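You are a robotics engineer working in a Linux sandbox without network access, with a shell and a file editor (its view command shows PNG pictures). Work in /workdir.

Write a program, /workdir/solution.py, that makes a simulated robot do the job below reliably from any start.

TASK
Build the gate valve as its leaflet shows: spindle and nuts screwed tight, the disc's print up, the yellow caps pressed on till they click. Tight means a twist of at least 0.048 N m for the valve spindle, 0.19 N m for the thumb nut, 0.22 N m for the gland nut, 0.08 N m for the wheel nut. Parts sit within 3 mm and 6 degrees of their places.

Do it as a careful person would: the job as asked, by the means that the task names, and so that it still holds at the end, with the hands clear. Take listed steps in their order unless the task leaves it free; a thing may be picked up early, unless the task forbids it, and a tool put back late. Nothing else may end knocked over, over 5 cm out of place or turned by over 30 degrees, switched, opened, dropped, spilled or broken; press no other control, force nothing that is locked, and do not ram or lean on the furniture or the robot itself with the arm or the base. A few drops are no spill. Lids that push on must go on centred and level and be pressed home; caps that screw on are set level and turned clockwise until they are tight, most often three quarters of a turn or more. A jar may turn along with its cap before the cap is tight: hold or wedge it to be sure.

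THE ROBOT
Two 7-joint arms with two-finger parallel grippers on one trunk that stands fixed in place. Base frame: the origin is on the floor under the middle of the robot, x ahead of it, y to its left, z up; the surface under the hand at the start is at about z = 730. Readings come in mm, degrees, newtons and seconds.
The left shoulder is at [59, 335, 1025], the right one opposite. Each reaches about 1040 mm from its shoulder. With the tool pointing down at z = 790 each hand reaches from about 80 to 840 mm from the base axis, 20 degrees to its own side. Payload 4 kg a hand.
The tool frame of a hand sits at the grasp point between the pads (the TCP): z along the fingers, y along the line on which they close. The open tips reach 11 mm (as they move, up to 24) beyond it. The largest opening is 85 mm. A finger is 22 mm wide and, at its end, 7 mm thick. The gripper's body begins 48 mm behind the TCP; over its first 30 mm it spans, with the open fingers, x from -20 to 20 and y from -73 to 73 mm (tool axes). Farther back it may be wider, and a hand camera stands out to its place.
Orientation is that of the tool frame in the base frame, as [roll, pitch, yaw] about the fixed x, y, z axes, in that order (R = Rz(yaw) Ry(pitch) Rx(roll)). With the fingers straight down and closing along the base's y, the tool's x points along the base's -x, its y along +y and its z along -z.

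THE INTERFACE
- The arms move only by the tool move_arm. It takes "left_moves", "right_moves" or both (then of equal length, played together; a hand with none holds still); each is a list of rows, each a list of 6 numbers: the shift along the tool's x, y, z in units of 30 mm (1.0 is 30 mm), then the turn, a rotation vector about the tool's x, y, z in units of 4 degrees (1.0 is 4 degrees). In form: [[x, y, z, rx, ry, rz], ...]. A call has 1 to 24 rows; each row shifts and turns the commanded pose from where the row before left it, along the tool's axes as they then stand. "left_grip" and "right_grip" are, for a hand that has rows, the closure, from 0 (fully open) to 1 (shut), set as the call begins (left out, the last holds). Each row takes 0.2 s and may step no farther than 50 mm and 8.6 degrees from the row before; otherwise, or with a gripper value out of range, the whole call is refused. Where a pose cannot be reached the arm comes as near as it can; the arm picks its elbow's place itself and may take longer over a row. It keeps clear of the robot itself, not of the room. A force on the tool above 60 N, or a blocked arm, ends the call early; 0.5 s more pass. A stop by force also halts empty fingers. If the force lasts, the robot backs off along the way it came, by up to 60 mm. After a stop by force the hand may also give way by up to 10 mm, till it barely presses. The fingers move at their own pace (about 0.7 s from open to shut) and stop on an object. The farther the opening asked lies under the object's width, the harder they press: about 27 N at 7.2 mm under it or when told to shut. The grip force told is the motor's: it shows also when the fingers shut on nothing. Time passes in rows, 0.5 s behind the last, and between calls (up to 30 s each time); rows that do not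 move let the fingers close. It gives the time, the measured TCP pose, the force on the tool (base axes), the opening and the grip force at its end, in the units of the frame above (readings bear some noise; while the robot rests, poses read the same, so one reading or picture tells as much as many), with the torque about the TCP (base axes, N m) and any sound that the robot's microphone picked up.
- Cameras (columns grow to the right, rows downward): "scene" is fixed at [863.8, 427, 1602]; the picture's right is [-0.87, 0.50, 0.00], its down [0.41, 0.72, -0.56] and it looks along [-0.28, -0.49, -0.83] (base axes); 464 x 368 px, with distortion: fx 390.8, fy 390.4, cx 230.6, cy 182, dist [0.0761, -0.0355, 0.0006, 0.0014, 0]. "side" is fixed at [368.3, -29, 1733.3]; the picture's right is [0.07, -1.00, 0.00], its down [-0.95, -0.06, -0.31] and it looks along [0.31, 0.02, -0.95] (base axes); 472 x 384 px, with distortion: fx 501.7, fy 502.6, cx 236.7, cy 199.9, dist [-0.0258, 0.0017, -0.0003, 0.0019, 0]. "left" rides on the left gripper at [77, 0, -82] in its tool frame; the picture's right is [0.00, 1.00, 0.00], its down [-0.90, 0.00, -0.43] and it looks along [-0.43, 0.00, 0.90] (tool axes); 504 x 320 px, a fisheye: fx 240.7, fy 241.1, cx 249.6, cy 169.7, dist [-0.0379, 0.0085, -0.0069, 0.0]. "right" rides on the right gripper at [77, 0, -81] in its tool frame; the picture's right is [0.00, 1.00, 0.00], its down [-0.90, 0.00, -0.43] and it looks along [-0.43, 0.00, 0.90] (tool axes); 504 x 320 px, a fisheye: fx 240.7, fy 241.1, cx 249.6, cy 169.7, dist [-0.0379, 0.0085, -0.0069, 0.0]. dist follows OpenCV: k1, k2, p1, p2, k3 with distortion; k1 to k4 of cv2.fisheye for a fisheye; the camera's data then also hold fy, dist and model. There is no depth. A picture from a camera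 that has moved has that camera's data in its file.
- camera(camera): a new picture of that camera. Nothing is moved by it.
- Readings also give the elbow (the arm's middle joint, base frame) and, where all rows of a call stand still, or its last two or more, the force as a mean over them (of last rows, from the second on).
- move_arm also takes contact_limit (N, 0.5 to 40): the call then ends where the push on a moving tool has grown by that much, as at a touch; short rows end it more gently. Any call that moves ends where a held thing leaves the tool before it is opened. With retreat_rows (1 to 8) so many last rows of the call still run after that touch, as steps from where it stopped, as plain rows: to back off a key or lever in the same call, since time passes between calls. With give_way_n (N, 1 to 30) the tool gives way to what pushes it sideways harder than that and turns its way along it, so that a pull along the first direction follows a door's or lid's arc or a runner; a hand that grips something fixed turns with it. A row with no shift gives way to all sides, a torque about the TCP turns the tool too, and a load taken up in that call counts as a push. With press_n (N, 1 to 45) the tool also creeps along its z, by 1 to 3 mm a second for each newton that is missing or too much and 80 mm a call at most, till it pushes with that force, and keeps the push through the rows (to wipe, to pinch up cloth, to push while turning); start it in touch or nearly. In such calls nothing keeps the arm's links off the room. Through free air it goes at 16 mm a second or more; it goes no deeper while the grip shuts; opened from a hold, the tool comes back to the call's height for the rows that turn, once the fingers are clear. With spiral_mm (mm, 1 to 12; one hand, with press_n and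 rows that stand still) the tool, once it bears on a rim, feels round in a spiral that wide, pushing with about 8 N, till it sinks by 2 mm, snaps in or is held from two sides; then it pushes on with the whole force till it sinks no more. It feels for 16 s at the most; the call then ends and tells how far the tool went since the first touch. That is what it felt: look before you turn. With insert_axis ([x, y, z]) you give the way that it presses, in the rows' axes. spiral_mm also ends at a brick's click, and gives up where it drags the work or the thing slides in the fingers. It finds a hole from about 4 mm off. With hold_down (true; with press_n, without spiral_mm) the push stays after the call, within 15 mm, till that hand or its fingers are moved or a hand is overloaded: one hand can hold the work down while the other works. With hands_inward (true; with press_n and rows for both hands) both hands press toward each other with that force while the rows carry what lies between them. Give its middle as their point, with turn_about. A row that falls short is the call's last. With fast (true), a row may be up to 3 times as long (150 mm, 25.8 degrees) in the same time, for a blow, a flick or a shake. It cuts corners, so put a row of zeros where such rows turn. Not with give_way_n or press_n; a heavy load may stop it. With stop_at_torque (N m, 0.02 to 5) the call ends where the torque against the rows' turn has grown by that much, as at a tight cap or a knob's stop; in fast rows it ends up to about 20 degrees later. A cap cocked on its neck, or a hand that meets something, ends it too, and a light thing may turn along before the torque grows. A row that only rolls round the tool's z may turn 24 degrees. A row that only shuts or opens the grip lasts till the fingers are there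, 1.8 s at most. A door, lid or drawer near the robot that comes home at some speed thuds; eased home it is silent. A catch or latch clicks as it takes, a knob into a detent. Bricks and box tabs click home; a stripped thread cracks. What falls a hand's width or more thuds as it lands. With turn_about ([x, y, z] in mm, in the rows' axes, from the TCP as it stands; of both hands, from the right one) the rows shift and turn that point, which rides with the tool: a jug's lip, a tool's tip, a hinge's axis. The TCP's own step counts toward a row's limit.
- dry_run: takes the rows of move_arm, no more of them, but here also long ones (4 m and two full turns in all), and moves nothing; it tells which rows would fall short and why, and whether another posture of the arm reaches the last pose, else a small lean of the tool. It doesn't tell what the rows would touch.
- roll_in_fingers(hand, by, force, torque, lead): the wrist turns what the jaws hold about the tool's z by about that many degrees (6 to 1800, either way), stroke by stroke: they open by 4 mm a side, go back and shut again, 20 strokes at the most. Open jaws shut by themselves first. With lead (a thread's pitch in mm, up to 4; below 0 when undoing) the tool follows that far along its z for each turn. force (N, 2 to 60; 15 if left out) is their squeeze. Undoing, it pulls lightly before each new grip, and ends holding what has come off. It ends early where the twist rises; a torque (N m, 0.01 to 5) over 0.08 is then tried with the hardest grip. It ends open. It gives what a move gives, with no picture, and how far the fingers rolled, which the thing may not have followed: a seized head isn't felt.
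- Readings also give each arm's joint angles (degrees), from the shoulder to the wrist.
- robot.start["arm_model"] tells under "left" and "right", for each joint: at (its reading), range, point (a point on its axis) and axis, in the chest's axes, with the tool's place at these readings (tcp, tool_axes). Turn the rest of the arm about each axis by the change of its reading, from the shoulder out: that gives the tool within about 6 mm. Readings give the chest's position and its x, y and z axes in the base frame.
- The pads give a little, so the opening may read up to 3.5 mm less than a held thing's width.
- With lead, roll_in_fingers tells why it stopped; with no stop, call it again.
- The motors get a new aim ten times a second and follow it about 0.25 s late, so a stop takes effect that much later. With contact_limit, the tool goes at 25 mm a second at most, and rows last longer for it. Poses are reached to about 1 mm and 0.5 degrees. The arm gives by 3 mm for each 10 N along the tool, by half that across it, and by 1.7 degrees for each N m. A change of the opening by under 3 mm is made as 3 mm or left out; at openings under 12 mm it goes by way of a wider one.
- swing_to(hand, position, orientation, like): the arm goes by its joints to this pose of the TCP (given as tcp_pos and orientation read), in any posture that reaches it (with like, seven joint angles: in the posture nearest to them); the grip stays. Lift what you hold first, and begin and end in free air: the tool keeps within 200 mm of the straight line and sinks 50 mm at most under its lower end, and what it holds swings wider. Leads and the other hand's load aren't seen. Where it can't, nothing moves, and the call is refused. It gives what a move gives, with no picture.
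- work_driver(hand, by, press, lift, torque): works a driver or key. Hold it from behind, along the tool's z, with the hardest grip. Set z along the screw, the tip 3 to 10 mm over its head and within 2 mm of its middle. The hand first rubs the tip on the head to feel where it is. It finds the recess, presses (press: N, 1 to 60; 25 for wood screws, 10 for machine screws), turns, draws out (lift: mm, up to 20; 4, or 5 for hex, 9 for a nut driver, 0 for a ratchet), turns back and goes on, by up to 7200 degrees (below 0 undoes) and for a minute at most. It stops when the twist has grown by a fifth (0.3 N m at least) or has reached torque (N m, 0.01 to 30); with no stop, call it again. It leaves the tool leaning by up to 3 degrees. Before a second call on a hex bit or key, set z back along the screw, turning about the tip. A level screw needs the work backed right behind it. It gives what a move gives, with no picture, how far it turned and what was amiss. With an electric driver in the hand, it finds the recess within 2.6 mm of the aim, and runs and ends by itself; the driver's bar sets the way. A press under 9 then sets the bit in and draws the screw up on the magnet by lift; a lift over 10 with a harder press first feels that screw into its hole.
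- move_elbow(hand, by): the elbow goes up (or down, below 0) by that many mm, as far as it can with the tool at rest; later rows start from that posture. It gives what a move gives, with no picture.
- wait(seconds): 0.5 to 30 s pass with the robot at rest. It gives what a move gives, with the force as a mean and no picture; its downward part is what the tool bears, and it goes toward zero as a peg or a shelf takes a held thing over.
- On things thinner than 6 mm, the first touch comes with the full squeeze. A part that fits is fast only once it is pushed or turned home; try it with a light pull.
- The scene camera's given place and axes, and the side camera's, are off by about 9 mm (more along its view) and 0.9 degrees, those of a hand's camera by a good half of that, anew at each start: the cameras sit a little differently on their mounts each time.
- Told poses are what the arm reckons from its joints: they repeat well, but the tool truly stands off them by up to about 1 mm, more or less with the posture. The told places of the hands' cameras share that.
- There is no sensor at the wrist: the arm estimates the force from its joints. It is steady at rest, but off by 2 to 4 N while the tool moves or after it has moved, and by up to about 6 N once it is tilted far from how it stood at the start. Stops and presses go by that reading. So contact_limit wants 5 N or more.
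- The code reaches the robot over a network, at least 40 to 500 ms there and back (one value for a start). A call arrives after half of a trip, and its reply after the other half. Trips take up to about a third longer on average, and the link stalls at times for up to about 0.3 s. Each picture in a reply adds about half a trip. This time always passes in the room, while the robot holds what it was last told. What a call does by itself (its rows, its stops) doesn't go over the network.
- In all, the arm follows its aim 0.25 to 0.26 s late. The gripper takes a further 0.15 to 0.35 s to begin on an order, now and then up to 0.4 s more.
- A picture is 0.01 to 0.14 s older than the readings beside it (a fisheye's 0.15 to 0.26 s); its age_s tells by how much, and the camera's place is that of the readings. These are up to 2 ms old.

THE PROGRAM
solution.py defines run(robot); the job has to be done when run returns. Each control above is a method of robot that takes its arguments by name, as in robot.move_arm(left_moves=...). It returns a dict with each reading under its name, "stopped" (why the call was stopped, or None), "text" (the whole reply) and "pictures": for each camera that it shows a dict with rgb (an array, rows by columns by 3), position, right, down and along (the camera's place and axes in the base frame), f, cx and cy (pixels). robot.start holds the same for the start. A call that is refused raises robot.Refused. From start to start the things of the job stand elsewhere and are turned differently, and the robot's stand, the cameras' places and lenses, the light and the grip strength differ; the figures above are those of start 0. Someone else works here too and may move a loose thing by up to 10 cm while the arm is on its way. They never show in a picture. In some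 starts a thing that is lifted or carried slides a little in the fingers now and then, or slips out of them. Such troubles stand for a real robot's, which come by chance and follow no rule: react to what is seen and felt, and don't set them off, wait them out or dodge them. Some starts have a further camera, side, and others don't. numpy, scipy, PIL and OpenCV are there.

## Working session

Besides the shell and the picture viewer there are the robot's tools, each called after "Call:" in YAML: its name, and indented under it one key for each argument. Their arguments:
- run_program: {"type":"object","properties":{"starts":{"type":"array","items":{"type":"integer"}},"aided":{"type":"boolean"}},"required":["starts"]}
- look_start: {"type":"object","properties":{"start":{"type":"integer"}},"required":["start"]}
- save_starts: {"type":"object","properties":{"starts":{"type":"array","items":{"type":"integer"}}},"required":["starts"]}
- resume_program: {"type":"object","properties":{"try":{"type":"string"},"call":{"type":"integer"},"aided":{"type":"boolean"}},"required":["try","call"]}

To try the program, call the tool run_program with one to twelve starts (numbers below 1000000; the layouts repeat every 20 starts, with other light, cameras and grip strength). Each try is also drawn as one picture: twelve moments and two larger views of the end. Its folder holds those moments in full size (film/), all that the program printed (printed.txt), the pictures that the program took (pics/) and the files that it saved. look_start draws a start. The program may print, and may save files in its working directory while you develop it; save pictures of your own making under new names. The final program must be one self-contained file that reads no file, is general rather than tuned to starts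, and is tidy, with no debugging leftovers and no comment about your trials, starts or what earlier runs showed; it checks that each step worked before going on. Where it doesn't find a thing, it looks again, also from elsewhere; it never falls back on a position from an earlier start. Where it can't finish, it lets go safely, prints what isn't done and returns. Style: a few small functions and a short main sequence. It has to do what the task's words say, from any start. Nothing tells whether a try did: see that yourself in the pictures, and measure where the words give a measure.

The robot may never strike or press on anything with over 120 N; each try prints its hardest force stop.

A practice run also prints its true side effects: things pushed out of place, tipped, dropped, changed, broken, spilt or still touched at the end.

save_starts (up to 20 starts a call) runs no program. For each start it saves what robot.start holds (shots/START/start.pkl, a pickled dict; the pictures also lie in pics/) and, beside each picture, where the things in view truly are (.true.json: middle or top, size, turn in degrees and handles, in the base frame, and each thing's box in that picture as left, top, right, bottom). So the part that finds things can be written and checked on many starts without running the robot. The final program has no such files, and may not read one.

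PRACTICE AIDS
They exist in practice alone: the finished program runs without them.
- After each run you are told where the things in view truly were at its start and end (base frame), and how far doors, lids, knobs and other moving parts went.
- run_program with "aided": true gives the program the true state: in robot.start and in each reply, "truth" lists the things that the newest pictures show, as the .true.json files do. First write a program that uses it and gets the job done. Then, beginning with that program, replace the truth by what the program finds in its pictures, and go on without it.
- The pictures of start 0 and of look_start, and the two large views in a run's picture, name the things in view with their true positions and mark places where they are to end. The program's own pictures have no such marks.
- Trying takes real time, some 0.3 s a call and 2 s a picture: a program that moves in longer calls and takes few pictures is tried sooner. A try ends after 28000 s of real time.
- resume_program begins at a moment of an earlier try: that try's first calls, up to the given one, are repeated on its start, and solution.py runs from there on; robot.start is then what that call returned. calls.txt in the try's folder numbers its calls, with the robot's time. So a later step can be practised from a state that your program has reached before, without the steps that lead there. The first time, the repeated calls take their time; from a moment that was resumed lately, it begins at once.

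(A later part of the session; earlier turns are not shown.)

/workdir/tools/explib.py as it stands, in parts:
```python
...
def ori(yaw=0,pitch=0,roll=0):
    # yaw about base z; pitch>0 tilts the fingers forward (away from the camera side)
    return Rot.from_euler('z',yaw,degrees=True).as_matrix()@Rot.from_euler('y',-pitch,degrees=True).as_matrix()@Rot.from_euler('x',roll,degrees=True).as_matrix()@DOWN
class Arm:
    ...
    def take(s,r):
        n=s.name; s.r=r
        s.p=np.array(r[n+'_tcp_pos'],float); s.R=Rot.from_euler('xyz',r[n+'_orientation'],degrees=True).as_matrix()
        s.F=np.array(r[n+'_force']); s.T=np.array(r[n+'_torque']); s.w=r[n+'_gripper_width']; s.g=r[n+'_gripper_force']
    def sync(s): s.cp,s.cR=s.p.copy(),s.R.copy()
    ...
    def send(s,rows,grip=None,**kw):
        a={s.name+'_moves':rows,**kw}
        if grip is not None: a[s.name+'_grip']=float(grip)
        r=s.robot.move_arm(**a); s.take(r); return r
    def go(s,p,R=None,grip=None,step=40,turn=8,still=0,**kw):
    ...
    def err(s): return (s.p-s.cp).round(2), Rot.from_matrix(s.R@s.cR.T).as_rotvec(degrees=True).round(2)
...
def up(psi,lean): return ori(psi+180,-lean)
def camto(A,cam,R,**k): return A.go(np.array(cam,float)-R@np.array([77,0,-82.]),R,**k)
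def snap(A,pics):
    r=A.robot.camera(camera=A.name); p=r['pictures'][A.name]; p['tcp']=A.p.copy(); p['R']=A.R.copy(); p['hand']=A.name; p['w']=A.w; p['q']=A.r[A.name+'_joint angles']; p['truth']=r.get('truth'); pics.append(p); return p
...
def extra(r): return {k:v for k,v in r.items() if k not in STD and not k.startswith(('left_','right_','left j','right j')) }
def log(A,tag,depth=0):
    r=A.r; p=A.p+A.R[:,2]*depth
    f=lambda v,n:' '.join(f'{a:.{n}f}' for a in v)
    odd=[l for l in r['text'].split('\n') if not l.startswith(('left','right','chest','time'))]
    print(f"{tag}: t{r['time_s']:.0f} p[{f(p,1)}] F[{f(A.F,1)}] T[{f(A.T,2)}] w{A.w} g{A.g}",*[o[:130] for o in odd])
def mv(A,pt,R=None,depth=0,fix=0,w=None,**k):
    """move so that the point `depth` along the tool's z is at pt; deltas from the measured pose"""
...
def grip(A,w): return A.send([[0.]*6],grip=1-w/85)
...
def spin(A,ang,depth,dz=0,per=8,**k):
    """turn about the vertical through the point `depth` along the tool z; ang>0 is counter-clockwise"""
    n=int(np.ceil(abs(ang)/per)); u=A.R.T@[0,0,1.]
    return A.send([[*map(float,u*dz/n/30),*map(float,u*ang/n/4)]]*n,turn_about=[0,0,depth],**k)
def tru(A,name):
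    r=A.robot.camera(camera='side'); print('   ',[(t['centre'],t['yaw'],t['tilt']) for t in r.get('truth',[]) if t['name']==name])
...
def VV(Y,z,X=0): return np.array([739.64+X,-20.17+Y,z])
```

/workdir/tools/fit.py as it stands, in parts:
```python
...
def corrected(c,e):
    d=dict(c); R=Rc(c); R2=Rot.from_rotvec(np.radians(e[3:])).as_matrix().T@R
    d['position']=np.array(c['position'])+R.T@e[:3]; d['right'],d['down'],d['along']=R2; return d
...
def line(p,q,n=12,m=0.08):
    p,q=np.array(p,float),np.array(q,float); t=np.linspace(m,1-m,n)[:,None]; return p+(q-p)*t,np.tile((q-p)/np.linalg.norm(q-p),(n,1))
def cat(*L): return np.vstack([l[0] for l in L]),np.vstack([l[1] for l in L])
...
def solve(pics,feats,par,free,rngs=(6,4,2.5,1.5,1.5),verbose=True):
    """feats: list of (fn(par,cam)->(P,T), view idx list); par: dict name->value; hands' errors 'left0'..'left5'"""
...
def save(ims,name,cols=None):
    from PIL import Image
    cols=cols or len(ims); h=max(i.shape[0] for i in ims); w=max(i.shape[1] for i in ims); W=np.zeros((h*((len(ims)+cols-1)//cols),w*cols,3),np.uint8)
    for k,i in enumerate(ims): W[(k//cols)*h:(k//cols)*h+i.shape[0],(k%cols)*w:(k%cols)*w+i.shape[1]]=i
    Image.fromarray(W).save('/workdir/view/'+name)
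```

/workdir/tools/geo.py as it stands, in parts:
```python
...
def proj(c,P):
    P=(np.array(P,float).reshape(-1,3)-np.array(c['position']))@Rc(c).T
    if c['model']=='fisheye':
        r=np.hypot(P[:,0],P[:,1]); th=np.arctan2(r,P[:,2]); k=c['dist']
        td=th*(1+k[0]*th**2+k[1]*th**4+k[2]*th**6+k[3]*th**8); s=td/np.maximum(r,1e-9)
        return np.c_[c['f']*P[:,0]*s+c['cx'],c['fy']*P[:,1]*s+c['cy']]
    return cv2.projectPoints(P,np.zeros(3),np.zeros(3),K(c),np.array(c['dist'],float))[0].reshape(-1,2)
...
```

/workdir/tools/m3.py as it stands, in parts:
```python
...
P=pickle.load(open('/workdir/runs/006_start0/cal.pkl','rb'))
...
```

Call:
resume_program:
  try: "007_start0"
  call: 49
  aided: true

```text
start 0: the program ran to its end; ended at 178 s after 58 calls; force stops 0; side effects: gv stem is still touched; picture: runs/008_start0/film.png
truly, at the start (base frame, mm): gate wedge middle [735.0, 276.0, 785.0], turned -96.0 degrees; thrust washer middle [724.0, 163.0, 757.0], turned -96.0 degrees; bonnet gasket middle [571.0, 238.0, 758.0], turned -96.0 degrees; valve bonnet middle [621.0, 33.0, 762.0], turned -76.0 degrees; bonnet washer middle [744.0, -276.0, 757.0], turned -110.0 degrees; bonnet washer middle [692.0, -257.0, 757.0], turned -110.0 degrees; packing ring middle [660.0, 283.0, 757.0], turned -96.0 degrees; packing ring middle [654.0, 229.0, 757.0], turned -96.0 degrees; packing ring middle [648.0, 176.0, 757.0], turned -96.0 degrees; packing gland middle [640.0, -238.0, 754.0], turned -110.0 degrees; spare handwheel middle [611.0, -122.0, 734.0], turned -49.0 degrees; wheel disc middle [622.0, -288.0, 757.0], turned -110.0 degrees; valve spindle middle [730.0, 216.0, 807.0], turned -96.0 degrees; thumb nut middle [725.0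, -326.0, 755.0], turned -110.0 degrees; stud cap middle [706.0, -377.0, 755.0], turned -110.0 degrees; thumb nut middle [673.0, -307.0, 755.0], turned -110.0 degrees
truly, at the end (base frame, mm): gate wedge middle [740.0, -20.0, 787.0], turned -90.0 degrees; thrust washer middle [724.0, 163.0, 757.0], turned -96.0 degrees; bonnet gasket middle [571.0, 238.0, 758.0], turned -96.0 degrees; valve bonnet middle [621.0, 33.0, 762.0], turned -76.0 degrees; bonnet washer middle [744.0, -276.0, 757.0], turned -110.0 degrees; bonnet washer middle [692.0, -257.0, 757.0], turned -110.0 degrees; packing ring middle [660.0, 283.0, 757.0], turned -96.0 degrees; packing ring middle [654.0, 229.0, 757.0], turned -96.0 degrees; packing ring middle [648.0, 176.0, 757.0], turned -96.0 degrees; packing gland middle [640.0, -238.0, 754.0], turned -110.0 degrees; spare handwheel middle [611.0, -122.0, 734.0], turned -49.0 degrees; wheel disc middle [622.0, -288.0, 757.0], turned -110.0 degrees; valve spindle middle [740.0, -20.0, 868.0], turned 159.0 degrees; thumb nut middle [725.0, -326.0, 755.0], turned -110.0 degrees; stud cap middle [706.0, -377.0, 755.0], turned -110.0 degrees; thumb nut middle [673.0, -307.0, 755.0], turned -110.0 degrees
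start: t61 p[739.8 -20.0 898.3] F[-0.1 2.0 4.3] T[-0.41 0.02 -0.21] w10.0 g26.7
cw0: t64 p[740.0 -19.5 897.9] F[-0.5 1.2 0.1] T[0.11 -0.38 0.03] w10.0 g27.2
    [([739.0, -20.0, 873.0], -160.0, 1)]
  back: t70 p[738.8 -20.6 897.9] F[-1.4 2.6 3.6] T[-0.45 -0.03 -0.20] w18.1 g0.1
cw1: t75 p[739.5 -20.5 897.8] F[0.5 1.4 -0.7] T[0.02 -0.34 -0.04] w10.0 g27.3
  back: t82 p[739.3 -20.6 898.1] F[0.0 3.1 2.0] T[-0.61 0.09 -0.16] w18.1 g0.0
cw2: t87 p[739.8 -19.5 898.3] F[-3.4 0.6 2.8] T[0.50 -0.54 0.05] w9.6 g26.9
    [([740.0, -22.0, 872.0], 31.0, 1)]
  back: t94 p[739.5 -20.5 898.8] F[-0.9 3.1 0.6] T[-0.44 -0.17 -0.26] w18.1 g0.1
cw3: t99 p[739.5 -20.2 897.6] F[0.5 1.5 3.6] T[0.09 -0.16 -0.21] w10.0 g26.8
  back: t107 p[739.1 -21.3 897.4] F[-0.9 2.9 3.2] T[-0.45 -0.03 -0.26] w18.1 g0.0
cw4: t112 p[739.8 -21.0 897.8] F[-1.6 2.0 3.6] T[0.32 -0.50 0.07] w10.0 g26.7
    [([741.0, -25.0, 871.0], -138.0, 4)]
  back: t119 p[740.4 -19.6 898.6] F[-3.5 1.8 2.2] T[-0.26 -0.50 -0.23] w18.1 g0.6
cw5: t125 p[740.3 -19.9 898.1] F[-1.1 3.5 4.5] T[0.03 -0.36 -0.11] w10.0 g26.8
  back: t131 p[739.2 -20.9 898.6] F[-0.7 1.8 3.3] T[-0.26 0.03 -0.16] w18.1 g0.1
cw6: t135 p[739.6 -19.7 897.8] F[-1.5 1.4 4.0] T[0.20 -0.47 -0.07] w10.0 g26.4
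    [([739.0, -21.0, 870.0], 52.0, 1)]
  back: t141 p[740.2 -20.2 898.5] F[0.6 3.1 1.2] T[-0.50 0.06 -0.21] w18.1 g0.1
cw7: t146 p[740.4 -19.9 898.5] F[-0.9 0.5 1.5] T[0.17 -0.32 0.03] w10.0 g26.9
  back: t152 p[739.6 -20.1 898.7] F[-0.4 2.7 1.6] T[-0.41 -0.11 -0.23] w18.1 g0.0
cw8: t157 p[739.4 -20.0 897.6] F[-0.8 1.7 1.8] T[0.18 -0.51 0.05] w10.0 g26.6
    [([740.0, -22.0, 869.0], -117.0, 1)]
  back: t164 p[739.8 -20.2 898.2] F[-0.1 2.5 1.9] T[-0.28 0.01 -0.12] w18.1 g0.1
cw9: t170 p[740.3 -19.7 897.7] F[-0.8 3.2 2.9] T[0.14 -0.10 -0.12] w10.0 g26.8
    [([741.0, -23.0, 869.0], 159.0, 2)]
  back: t176 p[739.8 -20.1 897.9] F[-0.7 3.2 2.2] T[-0.39 -0.03 -0.29] w18.1 g0.0
```

```bash
cd /workdir; cat >> tools/explib.py <<'EOF'
Z6=[[0.]*6]
def stroke(A,pt,psi0,psi1,lean,D,wopen,dz,mk=None,tag='',w=0,**kw):
    mk=mk or up
    u=A.R.T@[0,0,1.]; ang=psi1-psi0; n=int(np.ceil(abs(ang)/8.5))
    r=A.send(Z6*5+[[*map(float,u*dz/n/30),*map(float,u*ang/n/4)]]*n,grip=1-w/85,turn_about=[0,0,D],**kw)
    T1,F1,w1,p1=A.T.copy(),A.F.copy(),A.w,A.p+A.R[:,2]*D; odd=[l[:100] for l in r['text'].split('\n') if not l.startswith(('left','right','chest','time'))]
    grip(A,wopen); dT=T1-A.T; dF=F1-A.F
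    print(f"{tag} t{r['time_s']:.0f} z{p1[2]:.1f} w{w1} dT {dT.round(2)} axial {-(dT@A.R[:,2]):.3f} dF {dF.round(1)}",*odd)
    spin(A,-ang,D); mv(A,pt,mk(psi0,lean),D)
EOF
cat > solution.py <<'EOF'
import sys, os
sys.path.insert(0,'/workdir/tools')
from explib import *
def run(robot):
    L=Arm(robot,'left'); A=L; A.take(robot.wait(seconds=.5)); A.sync()
    pics=[]; D=10; t0=time.time()
    grip(A,18); mv(A,VV(0,885),up(25,25),D,fix=1)
    for k in range(22):
        stroke(A,VV(0,885),25,-80,25,D,18,-0.6,tag=k)
        if k%2==1: tru(A,'valve spindle')
    snap(A,pics); print(time.time()-t0)
    pickle.dump(pics,open('p.pkl','wb'))
EOF
tail -2 runs/008_start0/calls.txt
```

```text
106 177.8 s move_arm
107 178.1 s camera
```

Call:
resume_program:
  try: "008_start0"
  call: 105
  aided: true

```text
start 0: the program ran to its end; ended at 436 s after 104 calls; force stops 0; side effects: none; picture: runs/009_start0/film.png
truly, at the start (base frame, mm): gate wedge middle [735.0, 276.0, 785.0], turned -96.0 degrees; thrust washer middle [724.0, 163.0, 757.0], turned -96.0 degrees; bonnet gasket middle [571.0, 238.0, 758.0], turned -96.0 degrees; valve bonnet middle [621.0, 33.0, 762.0], turned -76.0 degrees; bonnet washer middle [744.0, -276.0, 757.0], turned -110.0 degrees; bonnet washer middle [692.0, -257.0, 757.0], turned -110.0 degrees; packing ring middle [660.0, 283.0, 757.0], turned -96.0 degrees; packing ring middle [654.0, 229.0, 757.0], turned -96.0 degrees; packing ring middle [648.0, 176.0, 757.0], turned -96.0 degrees; packing gland middle [640.0, -238.0, 754.0], turned -110.0 degrees; spare handwheel middle [611.0, -122.0, 734.0], turned -49.0 degrees; wheel disc middle [622.0, -288.0, 757.0], turned -110.0 degrees; valve spindle middle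 [730.0, 216.0, 807.0], turned -96.0 degrees; thumb nut middle [725.0, -326.0, 755.0], turned -110.0 degrees; stud cap middle [706.0, -377.0, 755.0], turned -110.0 degrees; thumb nut middle [673.0, -307.0, 755.0], turned -110.0 degrees
truly, at the end (base frame, mm): gate wedge middle [740.0, -20.0, 787.0], turned -91.0 degrees; thrust washer middle [724.0, 163.0, 757.0], turned -96.0 degrees; bonnet gasket middle [571.0, 238.0, 758.0], turned -96.0 degrees; valve bonnet middle [621.0, 33.0, 762.0], turned -76.0 degrees; bonnet washer middle [744.0, -276.0, 757.0], turned -110.0 degrees; bonnet washer middle [692.0, -257.0, 757.0], turned -110.0 degrees; packing ring middle [660.0, 283.0, 757.0], turned -96.0 degrees; packing ring middle [654.0, 229.0, 757.0], turned -96.0 degrees; packing ring middle [648.0, 176.0, 757.0], turned -96.0 degrees; packing gland middle [640.0, -238.0, 754.0], turned -110.0 degrees; spare handwheel middle [611.0, -122.0, 734.0], turned -49.0 degrees; wheel disc middle [622.0, -288.0, 757.0], turned -110.0 degrees; valve spindle middle [739.0, -20.0, 865.0], turned -76.0 degrees; thumb nut middle [725.0, -326.0, 755.0], turned -110.0 degrees; stud cap middle [706.0, -377.0, 755.0], turned -110.0 degrees; thumb nut middle [673.0, -307.0, 755.0], turned -110.0 degrees
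0 t186 z884.5 w10.0 dT [ 0.11 -0.32 -0.09] axial -0.223 dF [-0.8 -0.1  1.1]
1 t198 z885.4 w10.0 dT [ 0.09 -0.02  0.03] axial 0.012 dF [-0.3  1.  -0.2]
    [([740.0, -22.0, 867.0], -50.0, 1)]
2 t211 z884.5 w10.0 dT [ 0.03 -0.13  0.02] axial -0.038 dF [-0.9  0.3 -1.9]
3 t223 z883.9 w10.0 dT [-0.09 -0.08 -0.06] axial -0.081 dF [ 0.  -0.1 -0.5]
    [([738.0, -21.0, 866.0], 101.0, 1)]
4 t234 z883.4 w10.0 dT [ 0.05 -0.42  0.15] axial -0.043 dF [-1.2  0.5  0.3]
5 t245 z883.8 w10.0 dT [ 0.21 -0.16 -0.04] axial -0.120 dF [-0.2 -0.1  0.8]
    [([739.0, -19.0, 865.0], -77.0, 1)]
6 t257 z884.8 w10.0 dT [ 0.06 -0.01  0.1 ] axial 0.082 dF [-0.3 -0.3  0.1]
7 t268 z884.8 w10.0 dT [ 0.15 -0.14  0.13] axial 0.048 dF [-0.4 -0.8 -0.1]
    [([740.0, -20.0, 865.0], -76.0, 0)]
8 t279 z885.3 w10.0 dT [0.05 0.06 0.04] axial 0.057 dF [0.2 0.1 0. ]
9 t290 z885.2 w10.0 dT [-0.05 -0.04  0.09] axial 0.069 dF [-0.3 -0.3  0.2]
    [([739.0, -19.0, 865.0], -77.0, 1)]
10 t301 z884.1 w10.0 dT [0.04 0.04 0.08] axial 0.086 dF [ 0.  -0.2 -0.2]
11 t312 z885.6 w10.0 dT [0.06 0.04 0.01] axial 0.021 dF [-0.2  0.   0.2]
    [([739.0, -19.0, 865.0], -77.0, 1)]
12 t323 z884.8 w10.0 dT [0.17 0.15 0.04] axial 0.085 dF [ 0.3 -0.7  1.7]
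13 t334 z884.6 w10.0 dT [-0.01 -0.01  0.  ] axial -0.003 dF [0.3 0.6 0. ]
    [([739.0, -20.0, 865.0], -77.0, 1)]
14 t346 z885.5 w10.0 dT [0.07 0.2  0.06] axial 0.133 dF [0.2 3.  1.1]
15 t358 z884.3 w10.0 dT [0.06 0.   0.02] axial 0.013 dF [0.3 0.1 0.2]
    [([739.0, -19.0, 865.0], -77.0, 1)]
16 t370 z885.1 w10.0 dT [ 0.21 -0.12  0.23] axial 0.144 dF [-2.1  0.7  0. ]
17 t381 z885.2 w10.0 dT [ 0.16 -0.33 -0.02] axial -0.164 dF [-0.7  0.8  1. ]
    [([740.0, -19.0, 865.0], -77.0, 1)]
18 t393 z885.3 w10.0 dT [-0.11 -0.18  0.16] axial 0.080 dF [-1.4  1.6  0.4]
19 t404 z884.7 w10.0 dT [-0.21 -0.17  0.1 ] axial 0.035 dF [ 0.9  1.8 -0.9]
    [([742.0, -21.0, 865.0], -75.0, 2)]
20 t416 z884.8 w10.0 dT [ 0.02 -0.14  0.12] axial 0.048 dF [-0.1  1.6 -0.9]
21 t429 z885.0 w10.0 dT [0.25 0.06 0.07] axial 0.069 dF [0.6 0.1 0.8]
    [([739.0, -20.0, 865.0], -76.0, 1)]
370.55515575408936
```

```bash
cd /workdir; cat > solution.py <<'EOF'
import sys, os
sys.path.insert(0,'/workdir/tools')
from explib import *
def run(robot):
    L=Arm(robot,'left'); L.take(robot.wait(seconds=.5)); L.sync(); R=Arm(robot,'right')
    pics=[]; D=10; t0=time.time()
    grip(L,24); mv(L,VV(0,960),None,D); mv(L,[520,300,980],up(0,20))
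    A=R
    A.go([480,-300,1000],ori(-90)); A.go([560,-250,980],up(25,25))
    mv(A,VV(0,960),up(25,20),D,w=24); mv(A,VV(0,935),up(25,12),D); mv(A,VV(0,905),up(25,8.5),D,fix=2); log(A,'at',D); print(A.r['right_joint angles'])
    tru(A,'valve spindle')
    for k in range(4):
        r=robot.roll_in_fingers(hand='right',by=[360,360,1080,360][k],force=15,torque=0.07,lead=2); A.take(r); log(A,'roll',D); print(extra(r),A.r['right_joint angles'],time.time()-t0)
        tru(A,'valve spindle')
EOF
```

```text
(no output)
```

Call:
resume_program:
  try: "007_start0"
  call: 49
  aided: true

```text
start 0: the program ran to its end; ended at 255 s after 20 calls; force stops 0; side effects: none; picture: runs/010_start0/film.png
truly, at the start (base frame, mm): gate wedge middle [735.0, 276.0, 785.0], turned -96.0 degrees; thrust washer middle [724.0, 163.0, 757.0], turned -96.0 degrees; bonnet gasket middle [571.0, 238.0, 758.0], turned -96.0 degrees; valve bonnet middle [621.0, 33.0, 762.0], turned -76.0 degrees; bonnet washer middle [744.0, -276.0, 757.0], turned -110.0 degrees; bonnet washer middle [692.0, -257.0, 757.0], turned -110.0 degrees; packing ring middle [660.0, 283.0, 757.0], turned -96.0 degrees; packing ring middle [654.0, 229.0, 757.0], turned -96.0 degrees; packing ring middle [648.0, 176.0, 757.0], turned -96.0 degrees; packing gland middle [640.0, -238.0, 754.0], turned -110.0 degrees; spare handwheel middle [611.0, -122.0, 734.0], turned -49.0 degrees; wheel disc middle [622.0, -288.0, 757.0], turned -110.0 degrees; valve spindle middle [730.0, 216.0, 807.0], turned -96.0 degrees; thumb nut middle [725.0, -326.0, 755.0], turned -110.0 degrees; stud cap middle [706.0, -377.0, 755.0], turned -110.0 degrees; thumb nut middle [673.0, -307.0, 755.0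], turned -110.0 degrees
truly, at the end (base frame, mm): gate wedge middle [740.0, -19.0, 787.0], turned -90.0 degrees; thrust washer middle [724.0, 163.0, 757.0], turned -96.0 degrees; bonnet gasket middle [571.0, 238.0, 758.0], turned -96.0 degrees; valve bonnet middle [621.0, 33.0, 762.0], turned -76.0 degrees; bonnet washer middle [744.0, -276.0, 757.0], turned -110.0 degrees; bonnet washer middle [692.0, -257.0, 757.0], turned -110.0 degrees; packing ring middle [660.0, 283.0, 757.0], turned -96.0 degrees; packing ring middle [654.0, 229.0, 757.0], turned -96.0 degrees; packing ring middle [648.0, 176.0, 757.0], turned -96.0 degrees; packing gland middle [640.0, -238.0, 754.0], turned -110.0 degrees; spare handwheel middle [611.0, -122.0, 734.0], turned -49.0 degrees; wheel disc middle [622.0, -288.0, 757.0], turned -110.0 degrees; valve spindle middle [735.0, -24.0, 865.0], turned -75.0 degrees; thumb nut middle [725.0, -326.0, 755.0], turned -110.0 degrees; stud cap middle [706.0, -377.0, 755.0], turned -110.0 degrees; thumb nut middle [673.0, -307.0, 755.0], turned -110.0 degrees
at: t79 p[740.3 -19.3 904.4] F[-0.5 -0.8 1.7] T[-0.01 -0.06 -0.15] w24.1 g0.0
[22.7, 67.7, -12.8, 16.7, 12.0, 87.5, -1.4]
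    [([739.0, -21.0, 873.0], -75.0, 0)]
roll: t126 p[733.1 -25.4 902.3] F[-2.2 -1.1 0.5] T[0.18 -0.25 -0.08] w15.9 g0.0 fingers rolled: 360.0 strokes: 6
{'fingers rolled': 360.0, 'strokes': 6} [22.2, 64.0, -8.6, 24.9, 6.9, 82.7, -1.1] 71.26259446144104
    [([735.0, -23.0, 871.0], -143.0, 4)]
roll: t172 p[733.2 -25.7 900.0] F[-0.6 -1.1 2.1] T[0.11 -0.10 -0.09] w16.6 g0.2 fingers rolled: 360.0 strokes: 6
{'fingers rolled': 360.0, 'strokes': 6} [22.0, 62.9, -5.4, 27.6, 2.5, 80.5, -0.1] 139.09816765785217
    [([735.0, -24.0, 868.0], 165.0, 4)]
roll: t234 p[733.7 -26.2 898.8] F[-1.7 -0.7 0.0] T[-0.05 -0.25 0.06] w15.9 g0.1 fingers rolled: 520.0 strokes: 8
{'fingers rolled': 520.0, 'strokes': 8} [26.6, 63.2, 17.2, 27.2, -18.6, 82.0, -155.0] 233.64690685272217
    [([735.0, -25.0, 865.0], -75.0, 5)]
roll: t255 p[733.9 -25.1 899.4] F[-0.5 -1.0 1.0] T[-0.03 0.21 -0.04] w16.6 g0.0 fingers rolled: 2.0 strokes: 2 stopped: the twist at the wrist rose to the torque asked for
{'fingers rolled': 2.0, 'strokes': 2} [21.8, 63.9, -4.9, 25.5, 1.2, 82.1, 15.9] 261.11448979377747
    [([735.0, -24.0, 865.0], -75.0, 5)]
```

```bash
cd /workdir/tools; cat > m5.py <<'EOF'
from m3 import *
par=pickle.load(open('par2.pkl','rb'))
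E=lambda c:corrected(c,np.array([par[c['hand']+str(k)] for k in range(6)]))
tip=lambda w:11+np.sqrt(57.5**2-(w/2-5.7)**2)-44
ims=[]
for i,box in [(7,(120,205,190,285)),(7,(315,205,385,285)),(16,(205,195,295,275)),(26,(120,200,190,280)),(26,(315,200,385,280)),(33,(205,190,295,270))]:
    c=E(P[i]); w=c['w']; s=6; im=cv2.resize(c['rgb'],None,fx=s,fy=s,interpolation=cv2.INTER_CUBIC); im=(255*(im/255.)**.6).astype(np.uint8)
    for sg in(1,-1):
        t=tip(w); y=sg*w/2; y2=sg*(w/2+7)
        M=cat(line((11,y,t),(11,y,t-37),12,0),line((11,y,t),(-11,y,t),8,0),line((-11,y,t),(-11,y,t-37),12,0),line((11,y,t),(11,y2,t),4,0),line((11,y2,t),(11,y2,t-37),12,0))
        for u in proj(c,M[0]@c['R'].T+c['tcp']): cv2.circle(im,(int((u[0]+.5)*s),int((u[1]+.5)*s)),2,(0,255,0),-1)
    ims.append(im[box[1]*s:box[3]*s,box[0]*s:box[2]*s])
save(ims,'a.png',3)
EOF
python3 m5.py
```

```text
(no output)
```

View /workdir/view/a.png

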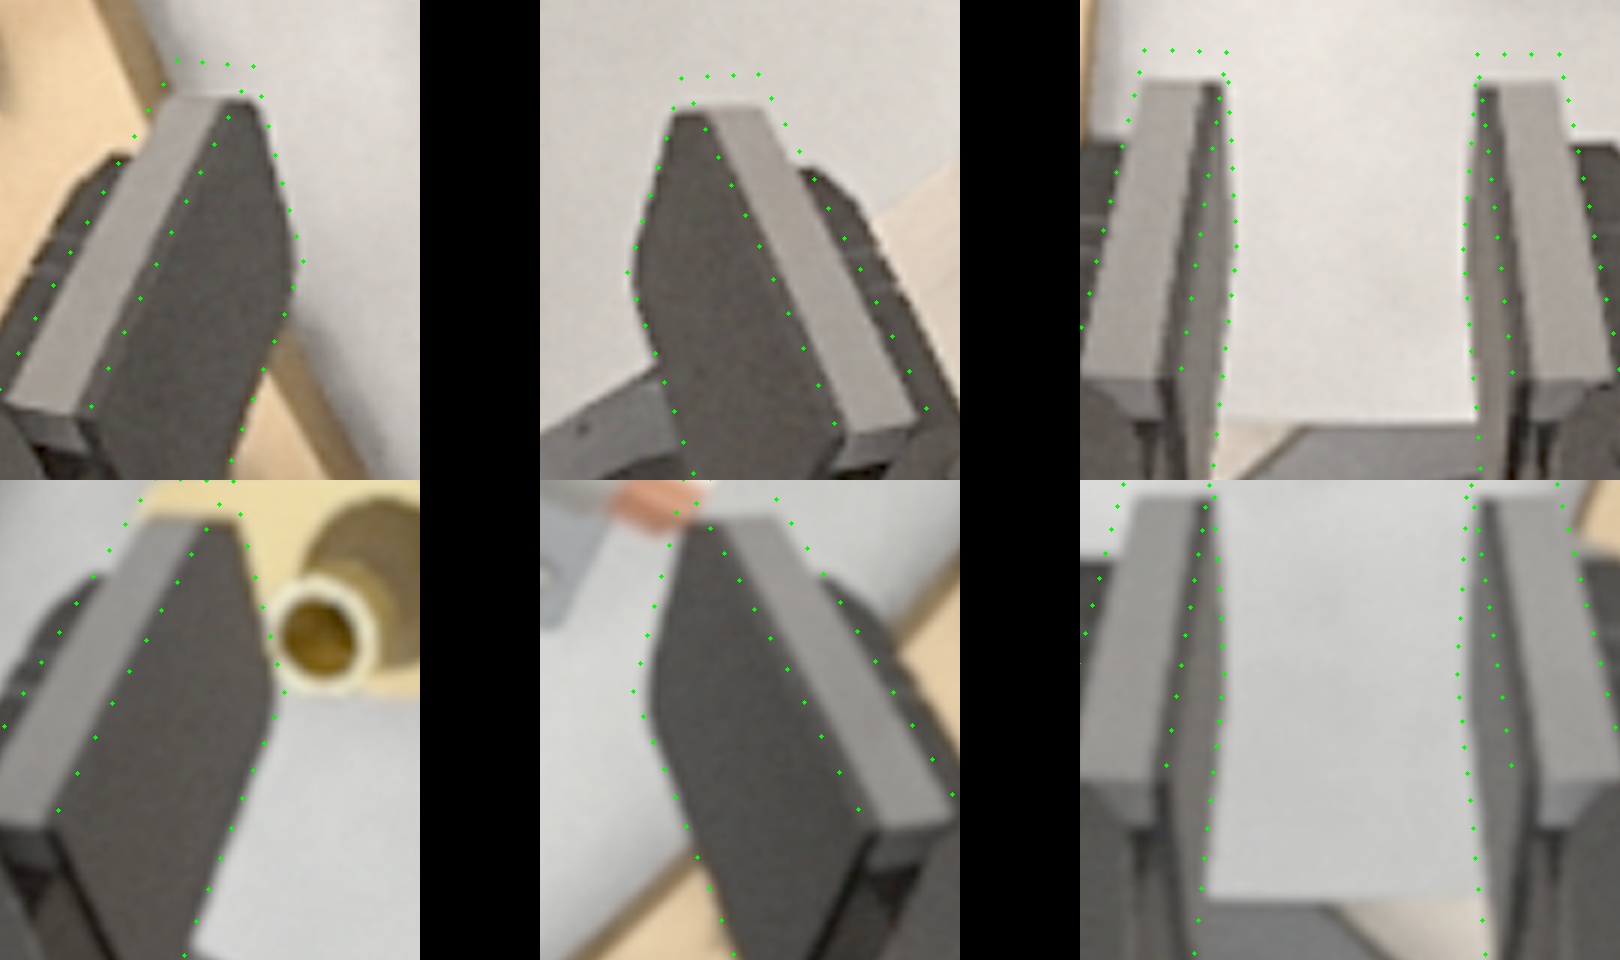

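```bash
cd /workdir/tools; cat > m6.py <<'EOF'
from m3 import *
par=pickle.load(open('par2.pkl','rb'))
tip=lambda w:11+np.sqrt(57.5**2-(w/2-5.7)**2)-44
def fing(p,c):
    w=c['w']; L=[]
    for sg in(1,-1):
        t=tip(w)+p['dz']; y=sg*(w/2+p['dw'])+p['dy']; y2=y+sg*p['th']; a=p['xa']; b=p['xb']
        L+=[line((a,y,t),(b,y,t),10),line((b,y,t),(b,y,t-25),10),line((a,y,t),(a,y2,t),6,.2),line((a,y2,t),(a,y2,t-9),5,.2),line((a,y,t-37.5),(a,y2,t-37.5),4,.3)]
    M=cat(*L); return M[0]@c['R'].T+c['tcp'],M[1]@c['R'].T
for views in (range(0,14),range(14,17),range(18,31),range(31,34)):
    par.update(dz=-3,dw=0,dy=0,th=7,xa=11,xb=-11)
    Fg=[(fing,list(views),1)]
    q,C=solve(P,Fg,par,['dz','dw','dy','th','xa','xb'],rngs=(5,3,2,1.5),verbose=False)
    print(views,{k:round(float(q[k]),2) for k in ['dz','dw','dy','th','xa','xb']})
EOF
python3 m6.py; cd ..; cat > solution.py <<'EOF'
import sys, os
sys.path.insert(0,'/workdir/tools')
from explib import *
def run(robot):
    R=Arm(robot,'right'); L=Arm(robot,'left'); pics=[]
    A=R
    A.go([480,-300,1000],ori(-90)); A.go([560,-200,950],up(20,38),grip=1)
    for (x,y,lean,psi) in [(670,-120,38,20),(670,-120,0,20)]:
        mv(A,[x,y,790],up(psi,lean),20); mv(A,[x,y,750],None,20); log(A,'pre')
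        mv(A,[x,y,725],None,20,step=1,contact_limit=5); log(A,'touch'); A.take(robot.wait(seconds=1)); log(A,'wait')
        print('corner z',[(A.p+A.R@[a,0,24.2])[2].round(2) for a in(-11,11)])
        mv(A,[x,y,790],None,20)
    mv(A,VV(-54,900),up(25,38),20); mv(A,VV(-54,865),None,20,fix=1)
    p0=A.p.copy(); c0=snap(A,pics)['position']
    for d in [(.3,0,0)]*4+[(-.3,0,0)]*4+[(0,.3,0)]*4+[(0,-.3,0)]*4+[(0,0,-.3)]*3:
        A.send([[*map(float,A.R.T@d/30),0,0,0]]); c=snap(A,pics); print(d,(A.p-p0).round(1),(c['position']-c0).round(1),A.F)
    pickle.dump(pics,open('p.pkl','wb'))
EOF
```

```text
range(0, 14) {'dz': -2.07, 'dw': -0.97, 'dy': -0.04, 'th': 8.2, 'xa': 9.18, 'xb': -9.44}
range(14, 17) {'dz': -0.2, 'dw': -0.0, 'dy': -0.07, 'th': 7.17, 'xa': 8.17, 'xb': -11.42}
range(18, 31) {'dz': 5.23, 'dw': 2.98, 'dy': 0.36, 'th': 8.79, 'xa': 3.83, 'xb': -16.94}
range(31, 34) {'dz': -0.03, 'dw': 0.25, 'dy': 0.47, 'th': 7.32, 'xa': 7.96, 'xb': -11.86}
```

Call:
run_program:
  starts: [0]

```text
start 0: the program ran to its end; ended at 59 s after 54 calls; force stops 0; side effects: none; picture: runs/011_start0/film.png
truly, at the start (base frame, mm): gate wedge middle [735.0, 276.0, 785.0], turned -96.0 degrees; thrust washer middle [724.0, 163.0, 757.0], turned -96.0 degrees; bonnet gasket middle [571.0, 238.0, 758.0], turned -96.0 degrees; valve bonnet middle [621.0, 33.0, 762.0], turned -76.0 degrees; bonnet washer middle [744.0, -276.0, 757.0], turned -110.0 degrees; bonnet washer middle [692.0, -257.0, 757.0], turned -110.0 degrees; packing ring middle [660.0, 283.0, 757.0], turned -96.0 degrees; packing ring middle [654.0, 229.0, 757.0], turned -96.0 degrees; packing ring middle [648.0, 176.0, 757.0], turned -96.0 degrees; packing gland middle [640.0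, -238.0, 754.0], turned -110.0 degrees; spare handwheel middle [611.0, -122.0, 734.0], turned -49.0 degrees; wheel disc middle [622.0, -288.0, 757.0], turned -110.0 degrees; valve spindle middle [730.0, 216.0, 807.0], turned -96.0 degrees; thumb nut middle [725.0, -326.0, 755.0], turned -110.0 degrees; stud cap middle [706.0, -377.0, 755.0], turned -110.0 degrees; thumb nut middle [673.0, -307.0, 755.0], turned -110.0 degrees
truly, at the end (base frame, mm): gate wedge middle [735.0, 276.0, 785.0], turned -96.0 degrees; thrust washer middle [724.0, 163.0, 757.0], turned -96.0 degrees; bonnet gasket middle [571.0, 238.0, 758.0], turned -96.0 degrees; valve bonnet middle [621.0, 33.0, 762.0], turned -76.0 degrees; bonnet washer middle [744.0, -276.0, 757.0], turned -110.0 degrees; bonnet washer middle [692.0, -257.0, 757.0], turned -110.0 degrees; packing ring middle [660.0, 283.0, 757.0], turned -96.0 degrees; packing ring middle [654.0, 229.0, 757.0], turned -96.0 degrees; packing ring middle [648.0, 176.0, 757.0], turned -96.0 degrees; packing gland middle [640.0, -238.0, 754.0], turned -110.0 degrees; spare handwheel middle [611.0, -122.0, 734.0], turned -49.0 degrees; wheel disc middle [622.0, -288.0, 757.0], turned -110.0 degrees; valve spindle middle [730.0, 216.0, 807.0], turned -96.0 degrees; thumb nut middle [725.0, -326.0, 755.0], turned -110.0 degrees; stud cap middle [706.0, -377.0, 755.0], turned -110.0 degrees; thumb nut middle [673.0, -307.0, 755.0], turned -110.0 degrees
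pre: t10 p[658.6 -123.1 765.2] F[-2.5 -4.2 0.6] T[0.41 -0.05 0.33] w0.0 g21.3
touch: t13 p[658.6 -123.7 755.4] F[-1.1 -3.0 1.5] T[0.17 0.14 0.29] w0.0 g21.1 stopped in row 13 (right hand): the force on the tool changed by as much as was asked; the commanded pose now lies on the row's li
wait: t15 p[658.6 -123.7 755.4] F[-1.1 -2.9 1.1] T[0.17 0.13 0.29] w0.0 g21.1
corner z [np.float64(729.53), np.float64(742.98)]
pre: t20 p[670.3 -119.3 769.3] F[0.2 -0.8 -0.3] T[0.09 0.03 0.04] w0.0 g21.4
touch: t25 p[670.3 -119.8 754.0] F[-0.3 -1.2 2.2] T[0.18 -0.04 0.13] w0.0 g21.2 stopped in row 19 (right hand): the force on the tool changed by as much as was asked; the commanded pose now lies on the row's li
wait: t27 p[670.4 -119.7 754.0] F[-0.1 -1.1 1.6] T[0.21 -0.06 0.12] w0.0 g20.9
corner z [np.float64(729.76), np.float64(729.84)]
(0.3, 0, 0) [0.  0.2 0.1] [ 0.   0.1 -0.1] [-2.3 -2.2  0. ]
(0.3, 0, 0) [0.6 1.1 0. ] [ 0.8  1.1 -0.4] [-3.  -4.2 -0.2]
(0.3, 0, 0) [0.6 0.9 0. ] [ 0.8  1.  -0.3] [-3.  -4.1 -0.2]
(0.3, 0, 0) [1.6 0.5 0.1] [ 1.7  0.4 -0.3] [-2.6 -2.4  0.5]
(-0.3, 0, 0) [1.5 0.6 0. ] [ 1.6  0.4 -0.2] [-2.6 -2.3  0.5]
(-0.3, 0, 0) [0.5 1.2 0. ] [ 0.6  1.1 -0.1] [-1.6 -2.9  0.2]
(-0.3, 0, 0) [0.6 1.1 0.2] [ 0.7  1.  -0.1] [-1.7 -2.9  0.2]
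(-0.3, 0, 0) [0.3 0.  0. ] [ 0.3  0.1 -0.1] [-0.4 -3.2  0.7]
(0, 0.3, 0) [0.4 1.1 0.2] [ 0.7  1.1 -0.3] [-1.  -3.7  1.4]
(0, 0.3, 0) [0.4 0.9 0.1] [ 0.7  1.  -0.3] [-1.1 -3.7  1.4]
(0, 0.3, 0) [0.4 0.9 0.1] [ 0.7  1.  -0.3] [-1.  -3.7  1.4]
(0, 0.3, 0) [-0.5  1.7 -0.1] [-0.1  1.5  0. ] [-0.4 -4.4  2.7]
(0, -0.3, 0) [-0.5  1.6 -0.1] [-0.1  1.5 -0.1] [-0.4 -4.3  2.6]
(0, -0.3, 0) [-0.5  1.6 -0.1] [-0.1  1.5 -0.1] [-0.4 -4.4  2.7]
(0, -0.3, 0) [ 0.6  1.  -0.1] [ 0.6  0.9 -0.3] [-1.2 -1.8  1.7]
(0, -0.3, 0) [ 0.5  1.1 -0.1] [ 0.1 -0.1 -0.3] [-1.2 -1.9  1.7]
(0, 0, -0.3) [-0.1  0.   0.2] [ 0.1  0.  -0.2] [-1.3 -1.4 -0.2]
(0, 0, -0.3) [ 0.1  0.3 -1. ] [-0.1  0.2 -1.3] [-1.7 -0.9  0.6]
(0, 0, -0.3) [ 0.1  0.3 -1. ] [-0.1  0.2 -1.2] [-1.7 -0.8  0.6]
```

```bash
cd /workdir; cat > solution.py <<'EOF'
import sys, os
sys.path.insert(0,'/workdir/tools')
from explib import *
def run(robot):
    R=Arm(robot,'right'); L=Arm(robot,'left')
    pics=[]; t0=time.time()
    def shot(A,target,dist,psi,lean):
        Rr=up(psi,lean); al=Rr@np.array([-0.43,0,0.903]); A.sync()
        camto(A,np.array(target)-al*dist,Rr,grip=0.7,step=48,turn=8.5); snap(A,pics)
        if np.linalg.norm(A.err()[0])>1.5: print(len(pics)-1,A.err())
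    for A,s in [(L,1),(R,-1)]:
        A.go([500,s*300,1020],ori(s*90),grip=0.7,turn=8.5)
        shot(A,[650,s*170,750],360,0,25)
        shot(A,[650,s*265,750],270,s*55,15)
        shot(A,[690,s*265,750],290,0,50)
        shot(A,[650,s*265,750],270,-s*65,25)
        shot(A,[738,-25,806],210,-s*25,30)
        shot(A,[590,s*80,740],270,-s*20,25)
        A.go([500,s*330,1000],up(0,25))
    pickle.dump(pics,open('cal.pkl','wb')); print(time.time()-t0)
EOF
```

```text
(no output)
```

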